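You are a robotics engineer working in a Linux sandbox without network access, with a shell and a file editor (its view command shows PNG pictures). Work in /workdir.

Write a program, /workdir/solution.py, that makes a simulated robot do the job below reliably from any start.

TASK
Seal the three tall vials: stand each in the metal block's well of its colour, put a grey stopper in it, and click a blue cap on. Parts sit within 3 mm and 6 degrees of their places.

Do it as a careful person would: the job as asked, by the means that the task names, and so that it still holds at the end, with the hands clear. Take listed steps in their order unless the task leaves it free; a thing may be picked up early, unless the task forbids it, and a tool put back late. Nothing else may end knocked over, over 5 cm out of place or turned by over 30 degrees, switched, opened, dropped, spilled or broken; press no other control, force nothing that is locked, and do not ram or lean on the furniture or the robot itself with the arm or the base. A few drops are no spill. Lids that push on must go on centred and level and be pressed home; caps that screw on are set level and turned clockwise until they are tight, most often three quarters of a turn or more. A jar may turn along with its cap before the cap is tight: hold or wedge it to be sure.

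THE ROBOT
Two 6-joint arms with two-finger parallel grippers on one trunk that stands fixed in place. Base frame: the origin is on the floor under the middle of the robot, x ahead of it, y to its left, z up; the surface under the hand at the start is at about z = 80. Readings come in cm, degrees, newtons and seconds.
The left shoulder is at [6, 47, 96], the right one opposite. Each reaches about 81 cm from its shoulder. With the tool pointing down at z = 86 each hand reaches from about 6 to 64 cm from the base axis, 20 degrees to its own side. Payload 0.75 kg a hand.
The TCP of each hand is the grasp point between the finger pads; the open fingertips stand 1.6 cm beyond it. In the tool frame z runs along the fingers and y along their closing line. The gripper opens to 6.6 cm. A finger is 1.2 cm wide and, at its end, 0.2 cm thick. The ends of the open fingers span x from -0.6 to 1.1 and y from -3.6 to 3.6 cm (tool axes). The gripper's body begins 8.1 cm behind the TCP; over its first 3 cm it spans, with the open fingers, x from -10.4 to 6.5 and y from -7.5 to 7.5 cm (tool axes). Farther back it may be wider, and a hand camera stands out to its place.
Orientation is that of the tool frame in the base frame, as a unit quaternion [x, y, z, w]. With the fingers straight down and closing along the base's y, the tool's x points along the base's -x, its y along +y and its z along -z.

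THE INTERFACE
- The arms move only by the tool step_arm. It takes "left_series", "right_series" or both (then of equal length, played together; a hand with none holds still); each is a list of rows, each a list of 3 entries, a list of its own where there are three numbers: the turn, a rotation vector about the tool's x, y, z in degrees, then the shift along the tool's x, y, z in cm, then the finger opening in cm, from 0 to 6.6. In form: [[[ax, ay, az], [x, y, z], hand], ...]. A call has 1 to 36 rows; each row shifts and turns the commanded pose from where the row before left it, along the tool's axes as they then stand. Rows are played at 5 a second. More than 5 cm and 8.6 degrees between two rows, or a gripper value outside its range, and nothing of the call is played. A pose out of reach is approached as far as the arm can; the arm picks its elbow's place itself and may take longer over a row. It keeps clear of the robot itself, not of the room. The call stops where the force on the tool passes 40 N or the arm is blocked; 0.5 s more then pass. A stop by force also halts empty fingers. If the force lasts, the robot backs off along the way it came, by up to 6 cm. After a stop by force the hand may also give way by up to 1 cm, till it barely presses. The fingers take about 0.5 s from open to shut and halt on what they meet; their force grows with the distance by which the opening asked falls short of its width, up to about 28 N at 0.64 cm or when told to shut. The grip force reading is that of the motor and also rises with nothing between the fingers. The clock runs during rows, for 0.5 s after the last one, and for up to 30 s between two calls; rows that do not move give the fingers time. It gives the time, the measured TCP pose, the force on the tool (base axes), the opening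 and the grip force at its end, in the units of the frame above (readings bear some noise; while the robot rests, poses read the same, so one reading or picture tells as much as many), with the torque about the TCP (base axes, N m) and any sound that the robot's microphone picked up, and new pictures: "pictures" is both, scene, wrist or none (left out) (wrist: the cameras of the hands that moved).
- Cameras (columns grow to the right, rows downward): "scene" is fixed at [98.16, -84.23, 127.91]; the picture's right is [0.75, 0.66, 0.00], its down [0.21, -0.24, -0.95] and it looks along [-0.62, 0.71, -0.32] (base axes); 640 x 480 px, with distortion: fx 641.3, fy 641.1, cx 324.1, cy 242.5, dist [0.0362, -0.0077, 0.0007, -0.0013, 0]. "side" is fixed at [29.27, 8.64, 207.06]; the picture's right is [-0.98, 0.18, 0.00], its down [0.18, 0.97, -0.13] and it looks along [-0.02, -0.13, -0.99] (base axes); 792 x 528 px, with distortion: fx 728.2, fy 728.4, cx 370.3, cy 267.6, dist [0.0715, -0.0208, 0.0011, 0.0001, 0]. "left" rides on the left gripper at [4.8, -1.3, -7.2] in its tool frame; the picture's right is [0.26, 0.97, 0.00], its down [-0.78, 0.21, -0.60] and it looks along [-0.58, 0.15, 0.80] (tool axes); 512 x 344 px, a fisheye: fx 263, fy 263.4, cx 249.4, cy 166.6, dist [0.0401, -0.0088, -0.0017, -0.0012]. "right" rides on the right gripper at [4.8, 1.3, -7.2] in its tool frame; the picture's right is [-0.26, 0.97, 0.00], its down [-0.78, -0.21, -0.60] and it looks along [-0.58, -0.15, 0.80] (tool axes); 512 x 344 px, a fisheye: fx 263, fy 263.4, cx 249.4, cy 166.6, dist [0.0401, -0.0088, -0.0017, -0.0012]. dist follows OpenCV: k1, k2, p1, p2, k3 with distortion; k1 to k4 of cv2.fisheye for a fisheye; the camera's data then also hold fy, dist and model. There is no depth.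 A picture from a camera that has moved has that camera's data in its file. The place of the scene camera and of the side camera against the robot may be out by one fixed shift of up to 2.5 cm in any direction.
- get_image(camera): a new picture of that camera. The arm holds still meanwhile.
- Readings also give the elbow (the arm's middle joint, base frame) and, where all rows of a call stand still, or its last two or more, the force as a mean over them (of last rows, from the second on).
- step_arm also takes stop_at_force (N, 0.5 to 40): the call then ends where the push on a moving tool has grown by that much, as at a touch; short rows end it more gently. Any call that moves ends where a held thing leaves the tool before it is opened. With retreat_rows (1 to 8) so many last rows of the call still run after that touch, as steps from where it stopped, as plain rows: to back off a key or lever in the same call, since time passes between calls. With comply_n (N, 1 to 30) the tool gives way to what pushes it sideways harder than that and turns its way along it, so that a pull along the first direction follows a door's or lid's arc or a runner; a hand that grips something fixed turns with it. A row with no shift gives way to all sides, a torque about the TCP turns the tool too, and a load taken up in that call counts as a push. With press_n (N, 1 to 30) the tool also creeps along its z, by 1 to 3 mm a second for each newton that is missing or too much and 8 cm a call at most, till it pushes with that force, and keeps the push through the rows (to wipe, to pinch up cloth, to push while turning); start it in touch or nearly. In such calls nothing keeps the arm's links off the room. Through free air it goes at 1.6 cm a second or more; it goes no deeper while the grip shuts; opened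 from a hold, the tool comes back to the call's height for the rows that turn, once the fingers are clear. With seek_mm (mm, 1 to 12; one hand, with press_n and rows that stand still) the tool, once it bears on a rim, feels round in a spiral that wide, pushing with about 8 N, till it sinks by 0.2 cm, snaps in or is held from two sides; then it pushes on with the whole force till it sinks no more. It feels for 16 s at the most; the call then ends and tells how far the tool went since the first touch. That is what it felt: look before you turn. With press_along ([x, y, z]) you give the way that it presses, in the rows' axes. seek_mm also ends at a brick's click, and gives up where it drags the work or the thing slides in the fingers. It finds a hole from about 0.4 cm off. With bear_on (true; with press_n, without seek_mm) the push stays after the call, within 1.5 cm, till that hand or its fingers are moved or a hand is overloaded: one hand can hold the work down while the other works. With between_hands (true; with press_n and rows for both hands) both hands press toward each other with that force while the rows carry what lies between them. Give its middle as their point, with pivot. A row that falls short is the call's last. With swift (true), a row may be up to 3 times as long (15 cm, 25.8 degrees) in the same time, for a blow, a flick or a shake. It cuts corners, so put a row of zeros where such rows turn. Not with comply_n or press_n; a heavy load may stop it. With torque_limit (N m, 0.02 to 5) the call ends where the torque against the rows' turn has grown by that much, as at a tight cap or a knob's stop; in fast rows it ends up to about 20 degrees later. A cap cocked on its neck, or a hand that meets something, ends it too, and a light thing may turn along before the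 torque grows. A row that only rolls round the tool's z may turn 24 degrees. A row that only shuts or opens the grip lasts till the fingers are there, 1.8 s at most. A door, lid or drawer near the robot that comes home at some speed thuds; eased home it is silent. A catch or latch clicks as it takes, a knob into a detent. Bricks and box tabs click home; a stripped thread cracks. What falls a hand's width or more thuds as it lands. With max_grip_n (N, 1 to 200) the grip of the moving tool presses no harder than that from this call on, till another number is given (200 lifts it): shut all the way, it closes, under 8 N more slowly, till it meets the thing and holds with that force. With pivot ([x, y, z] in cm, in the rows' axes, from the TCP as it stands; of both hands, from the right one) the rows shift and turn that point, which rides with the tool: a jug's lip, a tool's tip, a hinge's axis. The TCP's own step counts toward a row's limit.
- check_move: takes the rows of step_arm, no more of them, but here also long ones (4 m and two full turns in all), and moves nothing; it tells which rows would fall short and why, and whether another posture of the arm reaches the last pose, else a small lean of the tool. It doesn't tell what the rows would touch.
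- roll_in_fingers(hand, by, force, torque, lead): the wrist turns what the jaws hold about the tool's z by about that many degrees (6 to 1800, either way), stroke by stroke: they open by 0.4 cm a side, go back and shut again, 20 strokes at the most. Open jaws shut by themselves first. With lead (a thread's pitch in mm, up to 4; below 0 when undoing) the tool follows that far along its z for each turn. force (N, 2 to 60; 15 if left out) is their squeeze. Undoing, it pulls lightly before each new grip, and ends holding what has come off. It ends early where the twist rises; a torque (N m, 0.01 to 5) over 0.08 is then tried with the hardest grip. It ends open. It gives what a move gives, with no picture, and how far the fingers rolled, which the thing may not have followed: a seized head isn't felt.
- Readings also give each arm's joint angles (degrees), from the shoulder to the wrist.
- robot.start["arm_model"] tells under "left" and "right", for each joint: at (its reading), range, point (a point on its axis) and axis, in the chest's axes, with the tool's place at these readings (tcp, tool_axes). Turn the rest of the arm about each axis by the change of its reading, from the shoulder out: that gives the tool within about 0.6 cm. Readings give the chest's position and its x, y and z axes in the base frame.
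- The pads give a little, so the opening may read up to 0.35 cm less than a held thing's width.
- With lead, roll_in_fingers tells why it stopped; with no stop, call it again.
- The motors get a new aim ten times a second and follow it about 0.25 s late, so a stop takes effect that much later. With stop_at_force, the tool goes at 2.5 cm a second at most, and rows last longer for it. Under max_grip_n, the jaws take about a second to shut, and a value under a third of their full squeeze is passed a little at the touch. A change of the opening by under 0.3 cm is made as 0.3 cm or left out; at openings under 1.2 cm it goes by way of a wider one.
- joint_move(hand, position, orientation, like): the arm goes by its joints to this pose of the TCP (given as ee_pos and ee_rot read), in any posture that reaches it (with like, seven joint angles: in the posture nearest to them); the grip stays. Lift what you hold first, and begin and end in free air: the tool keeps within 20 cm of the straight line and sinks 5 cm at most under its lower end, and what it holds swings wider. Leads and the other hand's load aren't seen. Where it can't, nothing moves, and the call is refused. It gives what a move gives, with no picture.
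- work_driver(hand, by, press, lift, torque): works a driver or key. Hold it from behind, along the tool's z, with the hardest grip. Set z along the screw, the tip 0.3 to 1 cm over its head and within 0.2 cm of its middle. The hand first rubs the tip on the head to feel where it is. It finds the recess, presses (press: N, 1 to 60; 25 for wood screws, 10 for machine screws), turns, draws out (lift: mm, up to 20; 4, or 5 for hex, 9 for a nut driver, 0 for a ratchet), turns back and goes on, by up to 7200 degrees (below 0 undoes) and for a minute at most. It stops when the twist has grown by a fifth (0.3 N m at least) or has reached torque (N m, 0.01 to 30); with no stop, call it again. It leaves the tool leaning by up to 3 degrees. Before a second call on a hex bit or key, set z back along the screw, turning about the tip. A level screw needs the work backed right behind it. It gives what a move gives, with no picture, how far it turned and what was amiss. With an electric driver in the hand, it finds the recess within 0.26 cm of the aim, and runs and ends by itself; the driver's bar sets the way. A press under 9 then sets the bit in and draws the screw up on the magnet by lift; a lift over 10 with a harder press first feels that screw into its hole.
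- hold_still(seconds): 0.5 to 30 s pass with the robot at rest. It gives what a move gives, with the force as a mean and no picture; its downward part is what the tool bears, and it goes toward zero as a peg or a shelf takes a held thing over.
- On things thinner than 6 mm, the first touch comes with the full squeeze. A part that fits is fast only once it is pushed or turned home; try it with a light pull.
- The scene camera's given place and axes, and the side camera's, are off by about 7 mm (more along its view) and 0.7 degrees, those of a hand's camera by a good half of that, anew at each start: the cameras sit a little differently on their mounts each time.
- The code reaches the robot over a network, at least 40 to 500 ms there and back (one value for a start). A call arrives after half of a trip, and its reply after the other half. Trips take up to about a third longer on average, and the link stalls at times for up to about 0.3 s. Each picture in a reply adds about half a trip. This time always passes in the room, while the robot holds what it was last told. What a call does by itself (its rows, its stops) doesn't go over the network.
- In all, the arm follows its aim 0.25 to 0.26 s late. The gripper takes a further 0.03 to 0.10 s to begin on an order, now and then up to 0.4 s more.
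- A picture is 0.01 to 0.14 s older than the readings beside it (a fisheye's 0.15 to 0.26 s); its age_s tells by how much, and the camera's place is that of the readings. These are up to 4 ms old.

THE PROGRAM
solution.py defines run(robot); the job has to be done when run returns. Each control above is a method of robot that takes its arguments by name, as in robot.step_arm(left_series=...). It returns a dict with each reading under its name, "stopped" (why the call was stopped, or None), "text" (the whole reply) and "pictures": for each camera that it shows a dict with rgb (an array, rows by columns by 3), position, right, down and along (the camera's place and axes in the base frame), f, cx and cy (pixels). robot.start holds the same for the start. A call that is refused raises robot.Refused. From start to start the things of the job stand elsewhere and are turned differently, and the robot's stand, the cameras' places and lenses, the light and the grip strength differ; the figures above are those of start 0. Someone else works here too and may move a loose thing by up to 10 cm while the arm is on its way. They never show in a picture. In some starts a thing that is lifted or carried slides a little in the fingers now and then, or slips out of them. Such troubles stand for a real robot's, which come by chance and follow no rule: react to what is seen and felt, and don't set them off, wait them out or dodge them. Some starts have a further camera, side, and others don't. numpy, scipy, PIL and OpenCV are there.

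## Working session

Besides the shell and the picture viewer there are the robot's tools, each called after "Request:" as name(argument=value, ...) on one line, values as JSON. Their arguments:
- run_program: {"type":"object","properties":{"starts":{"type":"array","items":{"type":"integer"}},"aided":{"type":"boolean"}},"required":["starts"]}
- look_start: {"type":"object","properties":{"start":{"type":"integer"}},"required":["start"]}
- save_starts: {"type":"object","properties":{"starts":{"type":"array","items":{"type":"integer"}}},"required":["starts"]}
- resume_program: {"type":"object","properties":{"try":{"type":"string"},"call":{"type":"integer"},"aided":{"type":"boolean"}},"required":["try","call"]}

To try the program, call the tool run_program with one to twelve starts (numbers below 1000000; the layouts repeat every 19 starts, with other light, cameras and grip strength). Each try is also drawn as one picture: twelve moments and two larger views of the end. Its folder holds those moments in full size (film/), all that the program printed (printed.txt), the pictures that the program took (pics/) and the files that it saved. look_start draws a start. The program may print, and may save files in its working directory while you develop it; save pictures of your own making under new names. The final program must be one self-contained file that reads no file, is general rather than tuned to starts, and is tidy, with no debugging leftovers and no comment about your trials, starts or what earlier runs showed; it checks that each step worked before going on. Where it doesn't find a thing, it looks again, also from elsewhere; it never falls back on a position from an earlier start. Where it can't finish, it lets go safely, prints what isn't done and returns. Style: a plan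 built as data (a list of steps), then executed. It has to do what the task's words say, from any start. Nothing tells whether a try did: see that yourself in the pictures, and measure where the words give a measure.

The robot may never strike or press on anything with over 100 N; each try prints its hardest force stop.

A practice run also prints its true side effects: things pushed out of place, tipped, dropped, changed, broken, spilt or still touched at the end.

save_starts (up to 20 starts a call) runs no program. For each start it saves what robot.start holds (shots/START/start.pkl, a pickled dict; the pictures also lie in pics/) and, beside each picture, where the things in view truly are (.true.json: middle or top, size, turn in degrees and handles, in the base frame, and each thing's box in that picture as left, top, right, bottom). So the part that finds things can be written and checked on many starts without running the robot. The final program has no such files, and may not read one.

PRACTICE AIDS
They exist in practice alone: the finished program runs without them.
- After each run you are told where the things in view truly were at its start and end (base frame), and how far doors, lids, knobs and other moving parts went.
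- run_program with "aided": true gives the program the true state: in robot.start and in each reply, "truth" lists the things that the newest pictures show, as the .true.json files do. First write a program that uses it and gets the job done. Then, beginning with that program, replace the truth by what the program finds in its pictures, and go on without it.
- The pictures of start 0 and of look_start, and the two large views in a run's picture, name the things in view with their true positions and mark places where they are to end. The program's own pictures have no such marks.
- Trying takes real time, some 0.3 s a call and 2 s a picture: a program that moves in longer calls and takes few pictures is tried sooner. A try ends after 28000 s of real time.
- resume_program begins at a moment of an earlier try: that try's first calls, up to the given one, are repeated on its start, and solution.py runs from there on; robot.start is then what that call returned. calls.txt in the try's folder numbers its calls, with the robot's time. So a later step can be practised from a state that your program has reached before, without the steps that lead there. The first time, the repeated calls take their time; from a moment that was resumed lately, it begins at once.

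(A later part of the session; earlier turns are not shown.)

```bash
cd /workdir && cat dev/mk.sh dev/trace.py dev/sum.py dev/ctx.py dev/show.py; python3 dev/sum.py 19
```

```text
#!/bin/bash
# mk.sh probe.py : src (a..e or all) + probe -> solution.py
cd /workdir; (cat src/*.py; echo; echo "import sys; sys.path.insert(0,'/workdir/dev')"; echo "from shim import *"; cat "$@") > solution.py; python3 -m py_compile solution.py && wc -l solution.py
import traceback
_run=run; RB=[None]
NAME={'stopper':'rubber','flange':'rubber','cap':'snap','ring':'block'}
def tname(kind,colour): return NAME.get(kind) or dict(red='wood',green='cork',yellow='resin')[colour]
def true_of(kind,colour,near):
    t=RB[0].find(tname(kind,colour),near)
    if not t: return None
    c=np.array(t['centre'])
    if kind=='ring': c=c+level(t['yaw'])*5.6*(COLOURS.index(colour)-1)+UP*1.4
    else: c=c+UP*{'vial':.95,'stopper':.47,'flange':.47,'cap':0}[kind]
    return c,t.get('tilt')
def wrap(cls,name,before=None,after=None):
    f=getattr(cls,name)
    def g(self,*a,**k):
        if before: before(self,*a,**k)
        r=f(self,*a,**k)
        if after: after(self,r,*a,**k)
        return r
    setattr(cls,name,g)
def sdesc(s): return s and f'{s.arm.hand} lean {s.lean} twist {s.arm.polar(s.hover,s.R)[3]:.0f} cost {s.cost:.1f}'
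wrap(Job,'bring',before=lambda j,*a:log('=== bring',*a))
wrap(Job,'take',before=lambda j,m,s:log('== take',m.kind,m.colour,m.at,sdesc(s)))
wrap(Job,'overlook',before=lambda j,s,*a:log('= overlook',sdesc(s)))
wrap(Job,'insert',before=lambda j,c:log('== insert',c))
wrap(Job,'set_down',before=lambda j,s=None:log('== set_down',s))
wrap(Job,'make_good',before=lambda j,*a:log('== make_good',*a),after=lambda j,r,*a:log('= made good',r))
wrap(Job,'tamp',before=lambda j,*a:log('== tamp'),after=lambda j,r,*a:log('= tamped',r))
wrap(Job,'feel_in',before=lambda j,w:log('= feel_in',j.load.kind))
wrap(Job,'let_go',before=lambda j:log('= let_go at',j.load.arm.at(j.load.point)))
def _fix(f,r,pic,fit,offset=0):
    t=true_of(fit.kind,fit.colour,fit.centre)
    log('  fix',fit.kind,f.at,'fit-fix',fit.centre+offset-f.at,'%.2f %.2f %.2f'%(fit.support,fit.agreement,fit.scatter),'fix-true',t and (f.at-offset-t[0],t[1]))
wrap(Fix,'add',after=_fix)
def _wl(j,r,pic):
    l=j.load; x=l.arm.at(l.point); t=true_of(l.kind,l.colour,x)
    log('  load',l.kind,l.point,'seen',l.fit if l.sure else 'UNSEEN','at',x,'axis',l.arm.pose()[1]@l.axis,'w',l.arm.width,'at-true',t and (x-t[0],t[1]))
wrap(Job,'watch_load',after=_wl)
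wrap(Arm,'settle',after=lambda a,r,t,p,*x:log('  settled',a.at(p)-t))
wrap(Arm,'lower',after=lambda a,r,t,p,**k:log('  lowered',a.at(p)-t,a.push,k and 'in' or ''))
wrap(Arm,'press',before=lambda a,t,p,*x:log('  press from',a.at(p)-t),after=lambda a,r,t,p,*x:log('  pressed',a.at(p)-t,a.heard))
wrap(Arm,'step',after=lambda a,r,t,p,**k:log('  stepped',a.at(p)-t))
REC=[]
def _sight(pic,r,kind,colour,at,axis=UP,sway=0): REC.append(dict(n=RB[0].n,c=pic.c,R=pic.R,hidden=np.packbits(pic.hidden),kind=kind,colour=colour,at=at,axis=axis,ok=r is not None,true=true_of(kind,colour,at)))
wrap(Picture,'sight',after=_sight)
def _cal(j,r):
    for m in sorted(j.survey.marks,key=lambda m:m.kind):
        if m.belief>0: log('  mark',m.kind,m.colour,m.at[:2],len(m.rays),m.belief)
    log('  misfit',j.survey.misfit,'wells',j.wells)
    for a in j.arms: log('  err',np.degrees(j.survey.error[a.hand][:13]),j.survey.error[a.hand][13:],a.camera[0])
wrap(Job,'calibrate',after=_cal)
_ti=Trouble.__init__
def _t(self,*a): _ti(self,*a); log('!!! TROUBLE',*a)
Trouble.__init__=_t
def run(robot):
    robot=RB[0]=Spy(robot)
    try: _run(robot)
    except Exception: log(traceback.format_exc()); print(traceback.format_exc()[-600:])
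    finally: robot.save(); pickle.dump(REC,open('sights.pkl','wb'))
import sys,glob,re,numpy as np
for d in sorted(sum([glob.glob(f'/workdir/runs/{int(a):03d}_*') for a in sys.argv[1:]],[])):
    T=open(d+'/log.txt').read().split('\n'); out=[]; first=None; n=0
    for l in T:
        m=re.match(r'#(\d+)',l)
        if m:
            n=m.group(1); rest=l.split(' t ')[-1].split(' ',1)[1].strip()
            if rest and rest!='snap': out.append(f'#{n} {rest[:110]}')
        if 'TROUBLE' in l or 'Traceback' in l: out.append(f'#{n} '+l[12:])
        if l.startswith('== take'): first=None
        if l.startswith('== set_down'): out.append('handover')
        if l.startswith('  load'):
            x=np.array(l.split('[')[1].split(']')[0].split(),float)
            if first is not None and np.linalg.norm(x-first)>.16: out.append(f'#{n} slide {l.split()[1]} {(x-first).round(2)}')
            first=x
    print(d.split('/')[-1],'snaps',sum(l.startswith('  pressed') and 'snap' in l for l in T),'|',' | '.join(out)[:900])
import sys,glob,re
# ctx.py run[:start] pattern before [after]
r,_,s=sys.argv[1].partition(':')
for d in sorted(glob.glob(f'/workdir/runs/{int(r):03d}_start{s or "*"}')):
    T=open(d+'/log.txt').read().split('\n'); out=[]
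    for l in T:
        l=re.sub(r'\s+',' ',l).replace('[ ','[').replace(' ]',']').replace('array','').strip()
        if l.startswith('stepped'): out[-1]+=' d'+l[8:]
        else: out.append(re.sub(r' t [\d.]+| step','',l))
    for i,l in enumerate(out):
        if re.search(sys.argv[2],l):
            print('--',d.split('/')[-1]); print('\n'.join(x[:170] for x in out[max(0,i-int(sys.argv[3])):i+1+int((sys.argv+[0])[4])]))
import sys,cv2,glob,pickle,numpy as np
# show.py cols scale [x0,y0,x1,y1] run:start n1 n2 ... run:start n ...
cols=int(sys.argv[1]); k=float(sys.argv[2]); ims=[]; box=None
for a in sys.argv[3:]:
    if ',' in a: box=list(map(int,a.split(','))); continue
    if ':' in a: r,s=a.split(':'); L=pickle.load(open(f'/workdir/runs/{int(r):03d}_start{s}/log.pkl','rb')); continue
    for p in L[int(a)][2]['pictures'].values():
        im=np.ascontiguousarray(p['rgb'][:,:,::-1])
        if box: im=im[box[1]:box[3],box[0]:box[2]]
        im=cv2.resize(im,None,fx=k,fy=k,interpolation=cv2.INTER_CUBIC); cv2.putText(im,f'{s}#{a}',(3,14),0,.5,(0,0,255),1); ims.append(im)
H=max(i.shape[0] for i in ims);W=max(i.shape[1] for i in ims)
ims=[cv2.copyMakeBorder(i,0,H-i.shape[0],0,W-i.shape[1],0) for i in ims]; ims+=[ims[0]*0]*(-len(ims)%cols)
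cv2.imwrite('/workdir/tmp/a.png',np.vstack([np.hstack(ims[i:i+cols]) for i in range(0,len(ims),cols)]))
019_start19 snaps 3 | 
019_start20 snaps 3 | 
019_start21 snaps 3 | #74 slide vial [0.   0.   0.23] | #151 slide vial [0.   0.   0.18]
019_start22 snaps 3 | handover
019_start23 snaps 3 | #257 the stopper isn't seen to sit in its place
019_start24 snaps 3 | handover
019_start25 snaps 3 | 
019_start26 snaps 3 | 
```

Request:
run_program(starts=[27,28,29,30,31,32,33,34,35,36,37,38], aided=true)

```text
start 27: the program ran to its end; ended at 692 s after 403 calls; force stops 0; side effects: none; picture: runs/020_start27/film.png
truly, at the start (base frame, cm): sealing block middle [42.3, 11.4, 81.4], turned 105.0 degrees; wood headspace vial middle [29.6, 7.6, 83.7], turned -14.0 degrees; rubber stopper middle [24.0, -6.9, 80.7], turned 83.0 degrees; cork headspace vial middle [25.5, 19.0, 83.7], turned 159.0 degrees; rubber stopper middle [41.8, 26.1, 80.7], turned 62.0 degrees; resin headspace vial middle [39.2, 35.6, 83.7], turned 51.0 degrees; rubber stopper middle [40.8, -1.0, 80.7], turned 161.0 degrees; snap cap middle [25.3, 14.0, 80.7], turned 150.0 degrees; snap cap middle [34.2, 8.5, 80.7], turned -92.0 degrees; snap cap middle [27.1, -2.5, 80.7], turned -161.0 degrees; stopper holder middle [35.0, -8.0, 80.4], turned -90.0 degrees; vial holder middle [31.5, 30.0, 80.8], turned -90.0 degrees; bowl of water middle [55.0, 35.0, 82.5], turned -90.0 degrees; bench cloth middle [55.8, -15.2, 80.1], its own corners [[45.5, -5.2, 80.1], [45.6, -24.9, 80.1], [65.4, -24.9, 80.1], [65.3, -5.2, 80.1]], 100% lying open; balance power key middle [69.2, 48.2, 86.8], slid to -0.0 (shut 0.0, open 0.2); 20 g check weight middle [72.5, 33.5, 81.1], turned -90.0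 degrees
truly, at the end (base frame, cm): sealing block middle [42.3, 11.4, 81.4], turned 105.0 degrees; wood headspace vial middle [43.8, 6.2, 84.6], turned 3.0 degrees; rubber stopper middle [40.9, 16.7, 88.2], turned 132.0 degrees; cork headspace vial middle [42.3, 11.5, 84.6], turned 169.0 degrees; rubber stopper middle [42.3, 11.4, 88.2], turned 68.0 degrees; resin headspace vial middle [40.9, 16.7, 84.6], turned 30.0 degrees; rubber stopper middle [43.8, 6.2, 88.2], turned -169.0 degrees; snap cap middle [42.3, 11.5, 88.5], turned 165.0 degrees; snap cap middle [43.8, 6.2, 88.5], turned -116.0 degrees; snap cap middle [40.9, 16.7, 88.5], turned -167.0 degrees; vial holder middle [31.5, 30.0, 80.8], turned -90.0 degrees
truly, parts that move: balance power key slides from 0 (shut) to 2 (open) mm: -0 at the start, -0 to -0 on the way, -0 at the end; tare key slides from 0 (shut) to 2 (open) mm: -0 at the start, -0 to -0 on the way, -0 at the end

start 28: the program ran to its end; ended at 764 s after 401 calls; force stops 0; side effects: none; picture: runs/020_start28/film.png
truly, at the start (base frame, cm): sealing block middle [37.0, 5.9, 81.4], turned -91.0 degrees; wood headspace vial middle [39.2, 24.3, 83.7], turned 44.0 degrees; rubber stopper middle [28.8, -8.3, 80.7], turned -144.0 degrees; cork headspace vial middle [48.0, 19.2, 83.7], turned -121.0 degrees; rubber stopper middle [47.3, -21.9, 80.7], turned -34.0 degrees; resin headspace vial middle [48.3, 27.8, 83.7], turned 32.0 degrees; rubber stopper middle [48.5, -16.8, 80.7], turned -161.0 degrees; snap cap middle [29.7, 1.1, 80.7], turned 12.0 degrees; snap cap middle [29.9, -16.2, 80.7], turned -142.0 degrees; snap cap middle [44.6, 0.7, 80.7], turned -77.0 degrees; vial holder middle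 [35.3, 25.0, 80.8], turned -102.0 degrees; stopper holder middle [40.0, -13.0, 80.4], turned -90.0 degrees; bench cloth middle [60.8, -20.2, 80.1], its own corners [[50.5, -10.2, 80.1], [50.6, -29.9, 80.1], [70.4, -29.9, 80.1], [70.3, -10.1, 80.1]], 100% lying open; bowl of water middle [60.0, 30.0, 82.5], turned -90.0 degrees
truly, at the end (base frame, cm): sealing block middle [37.0, 5.9, 81.4], turned -91.0 degrees; wood headspace vial middle [37.1, 11.4, 84.6], turned 22.0 degrees; rubber stopper middle [37.1, 11.4, 88.2], turned -128.0 degrees; cork headspace vial middle [37.0, 6.0, 84.6], turned -150.0 degrees; rubber stopper middle [37.0, 6.0, 88.2], turned -6.0 degrees; resin headspace vial middle [36.9, 0.4, 84.6], turned 4.0 degrees; rubber stopper middle [36.9, 0.4, 88.2], turned -142.0 degrees; snap cap middle [37.0, 6.0, 88.5], turned -39.0 degrees; snap cap middle [36.9, 0.4, 88.5], turned -138.0 degrees; snap cap middle [37.1, 11.4, 88.5], turned -6.0 degrees; vial holder middle [35.1, 25.1, 80.8], turned -101.0 degrees
truly, parts that move: balance power key slides from 0 (shut) to 2 (open) mm: -0 at the start, -0 to -0 on the way, -0 at the end; tare key slides from 0 (shut) to 2 (open) mm: -0 at the start, -0 to -0 on the way, -0 at the end

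start 29: the program ran to its end; ended at 605 s after 413 calls; force stops 0; side effects: none; picture: runs/020_start29/film.png
truly, at the start (base frame, cm): sealing block middle [40.7, 12.9, 81.4], turned -15.0 degrees; wood headspace vial middle [35.2, 31.0, 83.7], turned 11.0 degrees; rubber stopper middle [53.0, 20.6, 80.7], turned -98.0 degrees; cork headspace vial middle [48.7, 33.3, 83.7], turned -98.0 degrees; rubber stopper middle [52.9, -6.2, 80.7], turned 132.0 degrees; resin headspace vial middle [48.0, 40.2, 83.7], turned 99.0 degrees; rubber stopper middle [37.7, -1.6, 80.7], turned -89.0 degrees; snap cap middle [35.8, -6.9, 80.7], turned 127.0 degrees; snap cap middle [53.7, 13.0, 80.7], turned -76.0 degrees; snap cap middle [50.7, 3.3, 80.7], turned 110.0 degrees; stopper holder middle [45.0, -8.0, 80.4], turned -90.0 degrees; vial holder middle [41.5, 30.0, 80.8], turned -90.0 degrees
truly, at the end (base frame, cm): sealing block middle [40.7, 12.9, 81.4], turned -15.0 degrees; wood headspace vial middle [35.4, 14.3, 84.6], turned 4.0 degrees; rubber stopper middle [40.7, 12.9, 88.2], turned -111.0 degrees; cork headspace vial middle [40.7, 12.9, 84.6], turned -123.0 degrees; rubber stopper middle [35.5, 14.3, 88.2], turned 160.0 degrees; resin headspace vial middle [46.0, 11.5, 84.6], turned 47.0 degrees; rubber stopper middle [46.0, 11.5, 88.2], turned -64.0 degrees; snap cap middle [40.7, 12.9, 88.5], turned 156.0 degrees; snap cap middle [46.0, 11.5, 88.5], turned -30.0 degrees; snap cap middle [35.4, 14.3, 88.5], turned 116.0 degrees; vial holder middle [41.5, 30.0, 80.8], turned -90.0 degrees
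truly, parts that move: balance power key slides from 0 (shut) to 2 (open) mm: -0 at the start, -0 to -0 on the way, -0 at the end; tare key slides from 0 (shut) to 2 (open) mm: -0 at the start, -0 to -0 on the way, -0 at the end

start 30: the simulator could not run this start; take another

start 31: the program ran to its end; ended at 755 s after 412 calls; force stops 0; side effects: none; picture: runs/020_start31/film.png
truly, at the start (base frame, cm): sealing block middle [48.6, 1.7, 81.4], turned 76.0 degrees; wood headspace vial middle [32.9, -6.2, 83.7], turned 55.0 degrees; rubber stopper middle [27.3, -4.4, 80.7], turned -171.0 degrees; cork headspace vial middle [33.1, -0.2, 83.7], turned -167.0 degrees; rubber stopper middle [33.5, -20.9, 80.7], turned 112.0 degrees; resin headspace vial middle [42.9, 15.4, 83.7], turned 115.0 degrees; rubber stopper middle [28.1, -12.5, 80.7], turned -3.0 degrees; snap cap middle [38.6, 1.6, 80.7], turned 51.0 degrees; snap cap middle [35.7, 6.7, 80.7], turned 158.0 degrees; snap cap middle [47.6, -25.6, 80.7], turned 135.0 degrees; vial holder middle [36.5, 20.0, 80.8], turned -90.0 degrees; stopper holder middle [40.0, -18.0, 80.4], turned -90.0 degrees; bowl of water middle [60.0, 25.0, 82.5], turned -90.0 degrees
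truly, at the end (base frame, cm): sealing block middle [48.6, 1.7, 81.4], turned 76.0 degrees; wood headspace vial middle [47.3, -3.7, 84.6], turned 45.0 degrees; rubber stopper middle [49.9, 7.0, 88.2], turned -154.0 degrees; cork headspace vial middle [48.6, 1.7, 84.6], turned -151.0 degrees; rubber stopper middle [47.3, -3.7, 88.2], turned 150.0 degrees; resin headspace vial middle [49.9, 7.0, 84.6], turned 104.0 degrees; rubber stopper middle [48.5, 1.8, 88.2], turned -35.0 degrees; snap cap middle [48.6, 1.7, 88.5], turned 28.0 degrees; snap cap middle [49.9, 7.0, 88.5], turned 160.0 degrees; snap cap middle [47.3, -3.7, 88.5], turned 153.0 degrees; vial holder middle [36.5, 20.0, 80.8], turned -90.0 degrees
truly, parts that move: top drawer slides from 0 (shut) to 445 (open) mm: 0 at the start, 0 to 0 on the way, 0 at the end; balance power key slides from 0 (shut) to 2 (open) mm: -0 at the start, -0 to -0 on the way, -0 at the end; tare key slides from 0 (shut) to 2 (open) mm: -0 at the start, -0 to -0 on the way, -0 at the end; second drawer slides from 0 (shut) to 445 (open) mm: 0 at the start, 0 to 0 on the way, 0 at the end

start 32: the program ran to its end; ended at 655 s after 414 calls; force stops 0; side effects: none; picture: runs/020_start32/film.png
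truly, at the start (base frame, cm): sealing block middle [42.7, -1.3, 81.4], turned -86.0 degrees; wood headspace vial middle [29.4, -1.0, 83.7], turned 57.0 degrees; rubber stopper middle [25.1, 0.1, 80.7], turned 112.0 degrees; cork headspace vial middle [24.6, 19.9, 83.7], turned -120.0 degrees; rubber stopper middle [31.2, -19.8, 80.7], turned -115.0 degrees; resin headspace vial middle [27.7, 6.4, 83.7], turned 119.0 degrees; rubber stopper middle [35.3, -1.4, 80.7], turned -122.0 degrees; snap cap middle [40.7, 15.2, 80.7], turned -69.0 degrees; snap cap middle [41.6, -21.3, 80.7], turned -56.0 degrees; snap cap middle [25.5, -24.3, 80.7], turned 129.0 degrees; stopper holder middle [35.0, -18.0, 80.4], turned -90.0 degrees; vial holder middle [31.5, 20.0, 80.8], turned -90.0 degrees; bench cloth middle [55.8, -25.2, 80.1], its own corners [[45.5, -15.2, 80.1], [45.6, -34.9, 80.1], [65.4, -34.9, 80.1], [65.3, -15.2, 80.1]], 100% lying open; bowl of water middle [55.0, 25.0, 82.5], turned -90.0 degrees
truly, at the end (base frame, cm): sealing block middle [42.7, -1.3, 81.4], turned -86.0 degrees; wood headspace vial middle [42.3, 4.2, 84.6], turned 71.0 degrees; rubber stopper middle [42.3, 4.3, 88.2], turned 131.0 degrees; cork headspace vial middle [42.6, -1.3, 84.6], turned -118.0 degrees; rubber stopper middle [43.0, -6.8, 88.2], turned -54.0 degrees; resin headspace vial middle [43.0, -6.8, 84.6], turned 105.0 degrees; rubber stopper middle [42.6, -1.3, 88.2], turned -84.0 degrees; snap cap middle [42.3, 4.2, 88.5], turned -66.0 degrees; snap cap middle [43.0, -6.8, 88.5], turned -21.0 degrees; snap cap middle [42.6, -1.3, 88.5], turned 140.0 degrees; vial holder middle [31.5, 20.0, 80.8], turned -90.0 degrees; stopper holder middle [35.0, -18.0, 80.4], turned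 -90.0 degrees
truly, parts that move: balance power key slides from 0 (shut) to 2 (open) mm: -0 at the start, -0 to -0 on the way, -0 at the end; tare key slides from 0 (shut) to 2 (open) mm: -0 at the start, -0 to -0 on the way, -0 at the end

start 33: the simulator could not run this start; take another

start 34: the program ran to its end; ended at 638 s after 415 calls; force stops 0; side effects: none; picture: runs/020_start34/film.png
truly, at the start (base frame, cm): sealing block middle [51.9, 10.9, 81.4], turned -97.0 degrees; wood headspace vial middle [51.9, 38.1, 83.7], turned -104.0 degrees; rubber stopper middle [44.7, 3.7, 80.7], turned 135.0 degrees; cork headspace vial middle [34.1, 35.9, 83.7], turned 112.0 degrees; rubber stopper middle [32.8, -8.6, 80.7], turned -166.0 degrees; resin headspace vial middle [35.4, 14.3, 83.7], turned 41.0 degrees; rubber stopper middle [33.7, -2.8, 80.7], turned 42.0 degrees; snap cap middle [42.7, 18.5, 80.7], turned 101.0 degrees; snap cap middle [38.3, 7.2, 80.7], turned -47.0 degrees; snap cap middle [53.6, -11.1, 80.7], turned -30.0 degrees; vial holder middle [41.5, 30.0, 80.8], turned -90.0 degrees; stopper holder middle [45.0, -8.0, 80.4], turned -90.0 degrees; bowl of water middle [65.0, 35.0, 82.5], turned -90.0 degrees
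truly, at the end (base frame, cm): sealing block middle [51.9, 10.9, 81.4], turned -97.0 degrees; wood headspace vial middle [52.5, 16.3, 84.6], turned -149.0 degrees; rubber stopper middle [51.9, 10.9, 88.2], turned 96.0 degrees; cork headspace vial middle [51.9, 10.9, 84.6], turned 71.0 degrees; rubber stopper middle [51.3, 5.3, 88.2], turned -172.0 degrees; resin headspace vial middle [51.3, 5.3, 84.6], turned 47.0 degrees; rubber stopper middle [52.5, 16.4, 88.2], turned 42.0 degrees; snap cap middle [52.5, 16.3, 88.5], turned 105.0 degrees; snap cap middle [51.9, 10.9, 88.5], turned -65.0 degrees; snap cap middle [51.3, 5.3, 88.5], turned -38.0 degrees; vial holder middle [41.5, 30.0, 80.8], turned -90.0 degrees
truly, parts that move: top drawer slides from 0 (shut) to 445 (open) mm: 0 at the start, 0 to 0 on the way, 0 at the end; second drawer slides from 0 (shut) to 445 (open) mm: 0 at the start, 0 to 0 on the way, 0 at the end; balance power key slides from 0 (shut) to 2 (open) mm: -0 at the start, -0 to -0 on the way, -0 at the end; tare key slides from 0 (shut) to 2 (open) mm: -0 at the start, -0 to -0 on the way, -0 at the end; right glass door slides from 0 (shut) to 150 (open) mm: 0 at the start, 0 to 0 on the way, 0 at the end

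start 35: the program ran to its end; ended at 888 s after 558 calls; force stops 0; side effects: none; picture: runs/020_start35/film.png
truly, at the start (base frame, cm): sealing block middle [58.1, 4.8, 81.4], turned -92.0 degrees; wood headspace vial middle [40.5, 18.4, 83.7], turned -178.0 degrees; rubber stopper middle [43.7, -9.9, 80.7], turned 109.0 degrees; cork headspace vial middle [39.0, 32.0, 83.7], turned -93.0 degrees; rubber stopper middle [43.3, 10.7, 80.7], turned -15.0 degrees; resin headspace vial middle [41.4, -1.5, 83.7], turned 173.0 degrees; rubber stopper middle [57.3, -10.8, 80.7], turned 131.0 degrees; snap cap middle [56.0, -18.8, 80.7], turned -146.0 degrees; snap cap middle [38.8, 7.0, 80.7], turned -11.0 degrees; snap cap middle [38.7, -12.7, 80.7], turned 119.0 degrees; stopper holder middle [50.0, -13.0, 80.4], turned -90.0 degrees; vial holder middle [46.5, 25.0, 80.8], turned -90.0 degrees
truly, at the end (base frame, cm): sealing block middle [58.1, 4.8, 81.4], turned -92.0 degrees; wood headspace vial middle [58.2, 10.3, 84.6], turned -171.0 degrees; rubber stopper middle [58.0, 4.8, 88.2], turned 108.0 degrees; cork headspace vial middle [58.1, 4.8, 84.6], turned -109.0 degrees; rubber stopper middle [58.2, 10.2, 88.2], turned 4.0 degrees; resin headspace vial middle [58.0, -0.6, 84.6], turned 170.0 degrees; rubber stopper middle [57.9, -0.6, 88.2], turned 142.0 degrees; snap cap middle [58.0, -0.6, 88.5], turned -123.0 degrees; snap cap middle [58.2, 10.3, 88.5], turned -3.0 degrees; snap cap middle [39.9, 0.0, 80.7], turned 138.0 degrees; vial holder middle [46.5, 25.0, 80.8], turned -90.0 degrees
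truly, parts that move: balance power key slides from 0 (shut) to 2 (open) mm: -0 at the start, -0 to -0 on the way, -0 at the end; tare key slides from 0 (shut) to 2 (open) mm: -0 at the start, -0 to -0 on the way, -0 at the end; second drawer slides from 0 (shut) to 445 (open) mm: 0 at the start, 0 to 0 on the way, 0 at the end
the cap doesn't sit straight in the fingers
the cap doesn't sit straight in the fingers
the cap doesn't sit straight in the fingers
the cap doesn't sit straight in the fingers
the cap doesn't sit straight in the fingers
the cap doesn't sit straight in the fingers
not done: the cap at the green well

start 36: the program did not end by itself; ended at 388 s after 211 calls; force stops 0; side effects: sv vial2 is still touched; picture: runs/020_start36/film.png
truly, at the start (base frame, cm): sealing block middle [43.3, 3.2, 81.4], turned 177.0 degrees; wood headspace vial middle [26.7, -0.8, 83.7], turned 40.0 degrees; rubber stopper middle [39.9, -22.6, 80.7], turned 59.0 degrees; cork headspace vial middle [23.5, 23.4, 83.7], turned 54.0 degrees; rubber stopper middle [26.6, -7.0, 80.7], turned -75.0 degrees; resin headspace vial middle [26.3, 11.3, 83.7], turned 142.0 degrees; rubber stopper middle [41.4, -17.6, 80.7], turned -8.0 degrees; snap cap middle [36.6, 9.8, 80.7], turned 108.0 degrees; snap cap middle [29.0, -11.8, 80.7], turned -106.0 degrees; snap cap middle [26.1, -20.6, 80.7], turned -67.0 degrees; vial holder middle [31.5, 25.0, 80.8], turned -90.0 degrees; stopper holder middle [35.0, -13.0, 80.4], turned -90.0 degrees; bench cloth middle [55.8, -20.2, 80.1], its own corners [[45.5, -10.2, 80.1], [45.6, -29.9, 80.1], [65.4, -29.9, 80.1], [65.3, -10.2, 80.1]], 100% lying open; bowl of water middle [55.0, 30.0, 82.5],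 turned -90.0 degrees; sponge middle [69.7, -28.3, 81.6]
truly, at the end (base frame, cm): sealing block middle [43.3, 3.2, 81.4], turned 177.0 degrees; wood headspace vial middle [48.9, 2.8, 84.6], turned 60.0 degrees; rubber stopper middle [39.9, -22.6, 80.7], turned 59.0 degrees; cork headspace vial middle [43.3, 3.2, 84.6], turned 67.0 degrees; rubber stopper middle [26.6, -7.0, 80.7], turned -75.0 degrees; resin headspace vial middle [33.1, 13.4, 94.2], turned 161.0 degrees; rubber stopper middle [41.4, -17.6, 80.7], turned -8.0 degrees; snap cap middle [36.6, 9.8, 80.7], turned 108.0 degrees; snap cap middle [29.0, -11.8, 80.7], turned -106.0 degrees; snap cap middle [26.1, -20.6, 80.7], turned -67.0 degrees; vial holder middle [31.5, 25.0, 80.8], turned -90.0 degrees; stopper holder middle [35.0, -13.0, 80.4], turned -90.0 degrees; bowl of water middle [55.0, 30.0, 82.5], turned -90.0 degrees; bench cloth middle [55.8, -20.2, 80.1], its own corners [[45.5, -10.2, 80.1], [45.6, -29.9, 80.1], [65.4, -29.9, 80.1], [65.3, -10.2, 80.1]], 100% lying open; marker pen middle [73.5, 20.0, 80.9], turned -78.0 degrees; 20 g check weight middle [72.5, 28.5, 81.1], turned -90.0 degrees
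truly, parts that move: balance power key slides from 0 (shut) to 2 (open) mm: -0 at the start, -0 to -0 on the way, -0 at the end; tare key slides from 0 (shut) to 2 (open) mm: -0 at the start, -0 to -0 on the way, -0 at the end
the block has been moved
the block has been moved
the block has been moved
the block has been moved
the block has been moved

start 37: the program ran to its end; ended at 647 s after 411 calls; force stops 0; side effects: none; picture: runs/020_start37/film.png
truly, at the start (base frame, cm): sealing block middle [41.1, 1.5, 81.4], turned 167.0 degrees; wood headspace vial middle [24.7, 33.1, 83.7], turned 105.0 degrees; rubber stopper middle [28.4, 6.1, 80.7], turned -140.0 degrees; cork headspace vial middle [24.2, 11.3, 83.7], turned -35.0 degrees; rubber stopper middle [25.5, -7.8, 80.7], turned 114.0 degrees; resin headspace vial middle [25.9, 24.2, 83.7], turned 173.0 degrees; rubber stopper middle [28.8, -22.8, 80.7], turned -49.0 degrees; snap cap middle [42.4, 16.8, 80.7], turned -14.0 degrees; snap cap middle [27.5, -14.8, 80.7], turned 100.0 degrees; snap cap middle [42.9, -11.2, 80.7], turned -103.0 degrees; vial holder middle [31.5, 25.0, 80.8], turned -90.0 degrees; stopper holder middle [35.0, -13.0, 80.4], turned -90.0 degrees; bowl of water middle [55.0, 30.0, 82.5], turned -90.0 degrees; bench cloth middle [55.8, -20.2, 80.1], its own corners [[45.5, -10.2, 80.1], [45.6, -29.9, 80.1], [65.4, -29.9, 80.1], [65.3, -10.2, 80.1]], 100% lying open
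truly, at the end (base frame, cm): sealing block middle [41.1, 1.5, 81.4], turned 167.0 degrees; wood headspace vial middle [46.5, 0.2, 84.6], turned 91.0 degrees; rubber stopper middle [46.5, 0.2, 88.2], turned -128.0 degrees; cork headspace vial middle [41.1, 1.5, 84.6], turned -24.0 degrees; rubber stopper middle [41.0, 1.5, 88.2], turned 144.0 degrees; resin headspace vial middle [35.7, 2.6, 84.6], turned 176.0 degrees; rubber stopper middle [35.7, 2.7, 88.2], turned -67.0 degrees; snap cap middle [41.1, 1.5, 88.5], turned -38.0 degrees; snap cap middle [46.5, 0.2, 88.5], turned 131.0 degrees; snap cap middle [35.7, 2.6, 88.5], turned -118.0 degrees; vial holder middle [31.5, 25.0, 80.8], turned -90.0 degrees
truly, parts that move: balance power key slides from 0 (shut) to 2 (open) mm: -0 at the start, -0 to -0 on the way, -0 at the end; tare key slides from 0 (shut) to 2 (open) mm: -0 at the start, -0 to -0 on the way, -0 at the end

start 38: the program ran to its end; ended at 837 s after 434 calls; force stops 0; side effects: none; picture: runs/020_start38/film.png
truly, at the start (base frame, cm): sealing block middle [43.5, -4.6, 81.4], turned -79.0 degrees; wood headspace vial middle [26.7, -12.8, 83.7], turned 30.0 degrees; rubber stopper middle [43.3, -27.0, 80.7], turned 95.0 degrees; cork headspace vial middle [23.8, 13.6, 83.7], turned 160.0 degrees; rubber stopper middle [32.6, -0.9, 80.7], turned 77.0 degrees; resin headspace vial middle [26.2, 7.8, 83.7], turned 40.0 degrees; rubber stopper middle [42.4, 13.2, 80.7], turned 31.0 degrees; snap cap middle [32.6, 6.5, 80.7], turned 54.0 degrees; snap cap middle [23.3, -24.5, 80.7], turned -64.0 degrees; snap cap middle [24.9, -2.3, 80.7], turned 113.0 degrees; vial holder middle [31.5, 20.0, 80.8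], turned -90.0 degrees; stopper holder middle [35.0, -18.0, 80.4], turned -90.0 degrees; bench cloth middle [55.8, -25.2, 80.1], its own corners [[45.5, -15.2, 80.1], [45.6, -34.9, 80.1], [65.4, -34.9, 80.1], [65.3, -15.2, 80.1]], 100% lying open; bowl of water middle [55.0, 25.0, 82.5], turned -90.0 degrees
truly, at the end (base frame, cm): sealing block middle [43.5, -4.6, 81.4], turned -79.0 degrees; wood headspace vial middle [42.5, 0.8, 84.6], turned 23.0 degrees; rubber stopper middle [44.5, -10.0, 88.2], turned 138.0 degrees; cork headspace vial middle [43.5, -4.6, 84.6], turned 114.0 degrees; rubber stopper middle [43.5, -4.6, 88.2], turned 81.0 degrees; resin headspace vial middle [44.5, -10.0, 84.6], turned 40.0 degrees; rubber stopper middle [42.5, 0.8, 88.2], turned 24.0 degrees; snap cap middle [42.5, 0.8, 88.5], turned 57.0 degrees; snap cap middle [43.5, -4.6, 88.5], turned -47.0 degrees; snap cap middle [44.5, -10.0, 88.5], turned 113.0 degrees; vial holder middle [31.5, 20.0, 80.8], turned -90.0 degrees; stopper holder middle [35.0, -18.0, 80.4], turned -90.0 degrees
truly, parts that move: balance power key slides from 0 (shut) to 2 (open) mm: -0 at the start, -0 to -0 on the way, -0 at the end; tare key slides from 0 (shut) to 2 (open) mm: -0 at the start, -0 to -0 on the way, -0 at the end
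the cap is no longer there
```

```bash
cd /workdir; python3 dev/sum.py 20; ls runs/020_start36; tail -5 runs/020_start36/calls.txt; cat runs/020_start36/printed.txt; tail -60 runs/020_start36/log.txt | cut -c1-200
```

```text
020_start27 snaps 3 | 
020_start28 snaps 3 | 
020_start29 snaps 3 | #266 slide stopper [-0.12  0.    0.22]
020_start30 snaps 0 | #156 the block has been moved | #166 the block has been moved | #176 the block has been moved | #186 the block has been moved | #196 the block has been moved | #206 the block has been moved | handover
020_start31 snaps 3 | #270 slide stopper [0.02 0.   0.26]
020_start32 snaps 3 | #242 slide stopper [ 0.1   0.   -0.16]
020_start33 snaps 0 | handover
020_start34 snaps 3 | #274 slide stopper [ 0.12  0.   -0.17]
020_start35 snaps 2 | #206 slide stopper [ 0.21  0.   -0.68] | #209 slide stopper [ 0.13  0.   -0.21] | #252 slide stopper [-0.09  0.    0.16] | #401 the cap doesn't sit straight in the fingers | #409 the cap doesn't sit straight in the fingers | handover | #412 slide cap [-0.08  0.    0.17] | #444 slide cap [-0.1   0.    0.17] | #446 the cap doesn't sit straight in the fingers | #497 the cap doesn't sit straight in the fingers | #505 the cap doesn't sit straight in the fingers | handover | #542 the cap doesn't sit straight in the fingers | handover | #545 slide cap [-0.05  0.    0.19] | #548 slide cap [ 0.09  0.   -0.18]
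020_start36 snaps 0 | #159 the block has been moved | #162 slide vial [0.   0.   0.33] | #171 the block has been moved | #174 slide vial [0.01 0.   0.29] | #183 the block has been moved | #186 slide vial [0.   0.   0.22] | #193 the block has been moved | #206 the block has been moved
020_start37 snaps 3 | #266 slide stopper [ 0.08  0.   -0.18] | #269 slide stopper [-0.11  0.    0.24]
020_start38 snaps 3 | #340 the cap is no longer there
calls.txt
film
film.png
log.txt
pics
printed.txt
solution.py
207 380.0 s step_arm
208 384.8 s step_arm
209 385.8 s step_arm
210 387.2 s step_arm
211 388.2 s step_arm
the block has been moved
the block has been moved
the block has been moved
the block has been moved
the block has been moved
  load vial [0.3  0.   1.66] seen [ 0.34 -0.01  1.57] at [34.52 10.23 95.67] axis [ 0.02 -0.01  1.  ] w 2.09 at-true (array([-0.18, -0.07, -0.08]), 1)
#175 step l 2  [33.2, 13.09, 97.0] F [6.6, -8.6, 0.7] w 2.09 33.5 t 301.5   
#176 step l 2 P [33.14, 13.16, 96.94] F [6.4, -8.7, 1.9] w 2.09 32.5 t 302.5   
  load vial [0.3  0.   1.65] seen [ 0.34 -0.02  1.55] at [32.91 13.28 95.22] axis [ 0.02 -0.01  1.  ] w 2.09 at-true (array([-0.19, -0.12, -0.03]), 1)
#177 step l 5  [27.53, 1.79, 97.34] F [-6.4, 11.7, -3.1] w 2.09 32.9 t 304.3   
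#178 step l 2 P [27.54, 1.76, 97.29] F [-6.7, 11.7, -3.4] w 2.09 33.7 t 305.3   
  load vial [0.3  0.   1.66] seen [ 0.34 -0.01  1.57] at [27.27  1.84 95.59] axis [ 0.01 -0.01  1.  ] w 2.09 at-true (array([-0.23, -0.06, -0.06]), 1)
#179 step l 19  [18.65, 49.76, 104.11] F [3.1, -0.4, 3.7] w 2.09 33.1 t 310.0   
#180 step r 18  [31.61, -4.29, 96.67] F [-4.4, -9.7, -2.6] w 6.61 0.0 t 314.3   
#181 step r 2 P [31.66, -4.32, 96.7] F [-4.4, -9.9, -2.1] w 6.61 0.0 t 315.2   
#182 step r 11  [40.02, -2.21, 97.18] F [-8.7, -8.4, -2.0] w 6.61 0.0 t 318.5   
#183 step r 2 P [40.03, -2.17, 97.21] F [-8.2, -8.9, -2.5] w 6.61 0.0 t 319.4   
!!! TROUBLE the block has been moved
=== bring vial yellow
== insert yellow
= overlook left lean 0 twist 20 cost 1.3
#184 step r 19  [19.0, -49.71, 104.35] F [3.4, -0.7, 4.0] w 6.61 0.1 t 324.1   
#185 step l 21  [34.62, 10.1, 97.37] F [-6.8, 8.8, -3.5] w 2.09 33.3 t 328.9   
#186 step l 2 P [34.66, 10.05, 97.39] F [-7.7, 8.6, -3.5] w 2.09 33.1 t 329.9   
  load vial [0.3  0.   1.88] seen [ 0.31 -0.    1.86] at [34.41 10.13 95.45] axis [ 0.02 -0.01  1.  ] w 2.09 at-true (array([-0.19, -0.07, -0.1 ]), 0)
#187 step l 2  [33.13, 13.01, 97.0] F [6.6, -8.4, 0.7] w 2.09 33.2 t 331.1   
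#188 step l 2 P [33.04, 13.12, 96.98] F [7.0, -9.3, 0.5] w 2.09 32.6 t 332.1   
  load vial [0.3  0.   1.88] seen [ 0.31 -0.01  1.85] at [32.8  13.24 95.03] axis [ 0.02 -0.01  1.  ] w 2.09 at-true (array([-0.2 , -0.06, -0.02]), 1)
#189 step l 5  [27.36, 1.79, 97.44] F [-5.0, 12.3, -4.0] w 2.09 33.3 t 334.0   
#190 step l 2 P [27.36, 1.78, 97.46] F [-6.0, 11.8, -3.7] w 2.09 32.7 t 335.0   
  load vial [0.3  0.   1.87] seen [ 0.31 -0.    1.85] at [27.08  1.86 95.54] axis [ 0.02 -0.01  1.  ] w 2.09 at-true (array([-0.22, -0.04, -0.11]), 0)
#191 step l 19  [18.55, 49.65, 104.03] F [3.4, -0.5, 3.1] w 2.09 32.9 t 339.6   
#192 step r 18  [31.53, -4.37, 96.83] F [-3.6, -9.5, -1.9] w 6.61 0.0 t 343.8   
#193 step r 2 P [31.58, -4.31, 96.82] F [-4.4, -10.4, -2.0] w 6.61 0.1 t 344.8   
!!! TROUBLE the block has been moved
=== bring vial yellow
== insert yellow
= overlook left lean 0 twist 20 cost 1.3
#194 step r 18  [18.99, -49.72, 104.32] F [3.1, 0.4, 4.6] w 6.61 0.0 t 349.4   
#195 step l 21  [34.52, 10.1, 97.51] F [-6.5, 8.2, -2.9] w 2.09 32.6 t 354.2   
#196 step l 2 P [34.56, 10.05, 97.54] F [-6.7, 9.2, -3.3] w 2.09 33.0 t 355.2   
  load vial [0.3  0.   1.91] seen [0.31 0.   1.89] at [34.31 10.13 95.57] axis [ 0.02 -0.01  1.  ] w 2.09 at-true (array([-0.19, -0.07, -0.08]), 0)
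#197 step l 2  [33.15, 13.13, 97.05] F [5.7, -8.6, 2.1] w 2.09 32.9 t 356.4   
#198 step l 2 P [33.1, 13.18, 97.01] F [6.6, -8.4, 1.1] w 2.09 32.9 t 357.4   
  load vial [0.3  0.   1.89] seen [ 0.33 -0.01  1.83] at [32.87 13.3  95.06] axis [ 0.02 -0.01  1.  ] w 2.09 at-true (array([-0.13, -0.1 , -0.09]), 1)
#199 step l 5  [27.53, 1.79, 97.38] F [-5.2, 12.3, -3.2] w 2.09 32.7 t 359.2   
#200 step l 2 P [27.55, 1.75, 97.38] F [-6.3, 12.4, -3.6] w 2.09 33.2 t 360.2   
  load vial [0.3  0.   1.89] seen [ 0.32 -0.    1.84] at [27.28  1.82 95.44] axis [ 0.01 -0.01  1.  ] w 2.09 at-true (array([-0.22, -0.08, -0.11]), 0)
#201 step l 2  [27.54, 1.76, 98.05] F [-5.0, 10.3, -4.7] w 2.09 33.0 t 361.4   
  stepped [-0.01  0.01 -0.09]
#202 step l 19  [18.58, 49.55, 103.94] F [4.3, -0.8, 3.5] w 2.09 32.9 t 365.9   
#203 step r 18  [31.64, -4.48, 96.7] F [-4.4, -9.1, -2.2] w 6.61 0.1 t 370.1   
#204 step r 2 P [31.77, -4.36, 96.73] F [-2.7, -5.6, -1.2] w 6.61 0.1 t 371.1   
#205 step r 11  [39.98, -2.23, 97.22] F [-8.1, -8.4, -2.4] w 6.61 0.0 t 374.3   
#206 step r 2 P [39.96, -2.19, 97.24] F [-8.3, -8.6, -2.0] w 6.61 0.0 t 375.3   
!!! TROUBLE the block has been moved
=== bring vial yellow
== insert yellow
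= overlook left lean 0 twist 20 cost 1.3
#207 step r 19  [19.02, -49.77, 104.33] F [3.1, -1.5, 3.6] w 6.61 0.1 t 380.0   
#208 step l 21  [34.74, 10.18, 97.37] F [-6.6, 8.9, -3.3] w 2.09 32.5 t 384.8   
#209 step l 2 P [34.77, 10.14, 97.4] F [-6.9, 8.3, -2.7] w 2.09 33.1 t 385.8   
  load vial [0.3  0.   1.94] seen [0.31 0.   1.91] at [34.52 10.22 95.41] axis [ 0.01 -0.01  1.  ] w 2.09 at-true (array([-0.18, -0.08, -0.14]), 0)
#210 step l 2  [33.26, 13.09, 97.05] F [6.4, -8.9, 0.1] w 2.09 33.4 t 387.2   
#211 step l 2 P [33.21, 13.14, 97.0] F [7.5, -9.2, 1.6] w 2.09 32.9 t 388.2   
```

```bash
cd /workdir && python3 dev/ctx.py 20:35 TROUBLE 24 3 | head -70
```

```text
-- 020_start35
#391 l 3 [38.66, -12.33, 81.58] F [-8.6, 13.9, 2.0] w 2.47 32.8
#392 l 2 P [38.69, -12.3, 81.58] F [-9.2, 13.2, 2.0] w 2.47 32.5
load cap [0.45 0. 1.22] seen [0.45 0.02 1.22] at [38.94 -12.66 80.61] axis [0. 0. 1.] w 2.47 at-true (([0.14, -0.06, -0.09]), 0)
#393 l 7 [38.79, -12.34, 84.68] F [0.2, 0.4, -5.0] w 2.47 32.8 d[0.05 -0.05 -0.4]
#394 l 7 [38.9, -12.58, 93.15] F [0.5, -0.7, -5.1] w 2.47 32.7 d[0.07 -0.26 -0.02]
== insert green
= overlook left lean 35 twist -24 cost 3.4
#395 l 12 [57.71, 12.57, 91.75] F [14.6, -8.0, -0.9] w 2.47 33.1
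#396 l 2 P [57.71, 12.57, 91.79] F [13.2, -8.4, -0.9] w 2.47 33.2
load cap [0.46 0. 1.17] seen [0.46 -0.03 1.17] at [58.1 12.25 90.95] axis [0.02 0.01 1.] w 2.47 at-true (([0.2 , -0.15, 0.05]), 1)
fix ring [58.24 4.65 82.85] fit-fix [-0.03 0.1 0.11] 0.59 0.59 0.17 fix-true (([0.14, -0.15, 0.05]), 0)
fix vial [58.23 4.64 82.89] fit-fix [-0.06 0.14 0.14] 0.82 0.82 0.36 fix-true (([0.13, -0.16, 0.09]), 0)
#397 l 3 [57.56, 4.97, 92.87] F [-13.9, 10.8, -2.5] w 2.47 32.9
#398 l 2 [58.26, 5.16, 92.27] F [-14.3, 9.7, -2.1] w 2.47 33.4 d[0.31 0.18 0.06]
#399 l 2 P [58.29, 5.14, 92.31] F [-10.8, 5.4, 0.0] w 2.47 33.2
load cap [0.47 0. 1.07] seen [0.47 0.03 1.07] at [58.54 4.85 91.56] axis [0.01 0.01 1.] w 2.47 at-true (([0.14, -0.05, 0.16]), 1)
fix vial [58.25 4.66 82.9] fit-fix [0.04 -0.03 -0.05] 0.62 0.75 0.38 fix-true (([0.15, -0.14, 0.1]), 0)
fix flange [58.22 4.7 82.91] fit-fix [-0.06 0.07 0.03] 0.81 0.81 0.19 fix-true (([0.22, -0.1 , 0.11]), 0)
#400 l 2 [58.03, 4.88, 91.74] F [10.9, -6.6, 1.4] w 2.47 32.6 d[0.06 -0.11 0.28]
#401 l 2 P [58.01, 4.87, 91.72] F [10.0, -5.9, 0.5] w 2.47 32.9
load cap [0.47 0. 1.07] seen UNSEEN at [58.27 4.59 90.97] axis [0.01 0.01 1.] w 2.47 at-true (([0.17, -0.01, 0.17]), 1)
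fix ring [58.22 4.73 82.94] fit-fix [0.02 0.08 0.07] 0.32 0.67 0.18 fix-true (([0.12, -0.07, 0.14]), 0)
fix vial [58.22 4.72 82.94] fit-fix [-0.03 0.04 0.09] 0.77 0.77 0.41 fix-true (([0.12, -0.08, 0.14]), 0)
fix flange [58.22 4.72 82.92] fit-fix [-0.05 0.04 -0.02] 0.69 0.85 0.22 fix-true (([0.22, -0.08, 0.12]), 0)
!!! TROUBLE the cap doesn't sit straight in the fingers
#402 l 3 [57.82, 4.95, 93.04] F [-5.1, 4.3, -3.8] w 2.47 32.9 d[-0.01 -0.07 0.07]
=== bring cap green
== insert green
-- 020_start35
fix vial [58.22 4.72 82.94] fit-fix [-0.03 0.04 0.09] 0.77 0.77 0.41 fix-true (([0.12, -0.08, 0.14]), 0)
fix flange [58.22 4.72 82.92] fit-fix [-0.05 0.04 -0.02] 0.69 0.85 0.22 fix-true (([0.22, -0.08, 0.12]), 0)
!!! TROUBLE the cap doesn't sit straight in the fingers
#402 l 3 [57.82, 4.95, 93.04] F [-5.1, 4.3, -3.8] w 2.47 32.9 d[-0.01 -0.07 0.07]
=== bring cap green
== insert green
= overlook left lean 35 twist -24 cost 3.4
#403 l 3 [57.69, 12.53, 91.84] F [13.1, -7.0, -0.6] w 2.47 32.9
#404 l 2 P [57.63, 12.53, 91.82] F [13.3, -7.7, -1.5] w 2.47 33.0
load cap [0.47 0. 1.17] seen [0.47 -0.04 1.17] at [58.01 12.22 90.98] axis [0.02 0.01 1.] w 2.47 at-true (([0.21, -0.08, 0.08]), 1)
fix ring [58.29 4.66 82.85] fit-fix [-0.04 0.13 0.13] 0.59 0.59 0.18 fix-true (([0.19, -0.14, 0.05]), 0)
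fix vial [58.27 4.63 82.89] fit-fix [-0.05 0.07 0.11] 0.85 0.85 0.43 fix-true (([0.17, -0.17, 0.09]), 0)
#405 l 3 [57.64, 4.86, 92.84] F [-14.0, 11.2, -2.1] w 2.47 33.1
#406 l 2 [58.21, 5.26, 92.24] F [-16.0, 10.0, -1.5] w 2.47 33.0 d[0.21 0.3 0.02]
#407 l 2 P [58.23, 5.26, 92.26] F [-14.0, 10.3, -1.6] w 2.47 32.8
load cap [0.47 0. 1.17] seen UNSEEN at [58.51 4.93 91.43] axis [0.01 0.01 1.] w 2.47 at-true (([0.11, -0.07, 0.13]), 1)
fix vial [58.24 4.66 82.89] fit-fix [-0.02 0. -0.01] 0.62 0.70 0.33 fix-true (([0.14, -0.14, 0.09]), 0)
fix flange [58.2 4.69 82.9] fit-fix [-0.08 0.08 0.04] 0.83 0.83 0.20 fix-true (([0.2 , -0.11, 0.1]), 0)
#408 l 2 [57.96, 4.86, 91.76] F [9.2, -5.9, 0.8] w 2.47 33.0 d[0.04 -0.16 0.23]
#409 l 2 P [57.94, 4.85, 91.73] F [9.4, -6.0, 1.4] w 2.47 33.3
load cap [0.47 0. 1.17] seen UNSEEN at [58.23 4.52 90.9] axis [0.01 0.01 1.] w 2.47 at-true (([0.13, -0.08, 0.1]), 1)
fix ring [58.21 4.71 82.92] fit-fix [0.03 0.05 0.07] 0.34 0.69 0.17 fix-true (([0.11, -0.09, 0.12]), 0)
fix vial [58.21 4.7 82.92] fit-fix [-0.05 0.05 0.13] 0.76 0.76 0.40 fix-true (([0.11, -0.1 , 0.12]), 0)
fix flange [58.21 4.7 82.91] fit-fix [-0.05 0.04 0.] 0.60 0.80 0.21 fix-true (([0.21, -0.1 , 0.11]), 0)
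!!! TROUBLE the cap doesn't sit straight in the fingers
#410 l 3 [57.83, 4.93, 93.46] F [-6.3, 4.1, -3.8] w 2.47 33.3 d[0.06 -0.07 0.42]
=== bring cap green
== set_down None
-- 020_start35
#437 l 2 P [38.39, 7.22, 81.84] F [0.0, -2.1, 3.7] w 2.43 32.7
load cap [0.51 0. 1.36] seen [0.51 0.05 1.36] at [38.97 6.94 80.61] axis [0.01 0.01 1.] w 2.43 at-true (([0.27, -0.06, -0.09]), 0)
#438 l 7 [38.45, 7.29, 85.32] F [-0.1, 0.7, -5.4] w 2.43 32.5 d[-0. 0.02 -0.01]
#439 l 7 [38.6, 7.08, 93.33] F [0.0, 0.9, -4.9] w 2.43 32.8 d[0.05 -0.22 -0.05]
== insert green
= overlook left lean 35 twist -24 cost 3.3
#440 l 8 [57.44, 12.78, 92.95] F [-10.9, 4.8, 0.1] w 2.43 32.7
#441 l 2 P [57.48, 12.72, 92.97] F [-12.4, 6.5, -0.4] w 2.43 32.7
load cap [0.57 0. 1.23] seen [0.57 -0.03 1.23] at [57.86 12.44 92.03] axis [0.02 -0.01 1.] w 2.43 at-true (([0.16, -0.06, 0.13]), 1)
fix ring [58.25 4.68 82.85] fit-fix [-0.04 0.12 0.13] 0.61 0.61 0.14 fix-true (([0.15, -0.12, 0.05]), 0)
fix vial [58.23 4.65 82.89] fit-fix [-0.06 0.1 0.13] 0.83 0.83 0.35 fix-true (([0.13, -0.15, 0.09]), 0)
```

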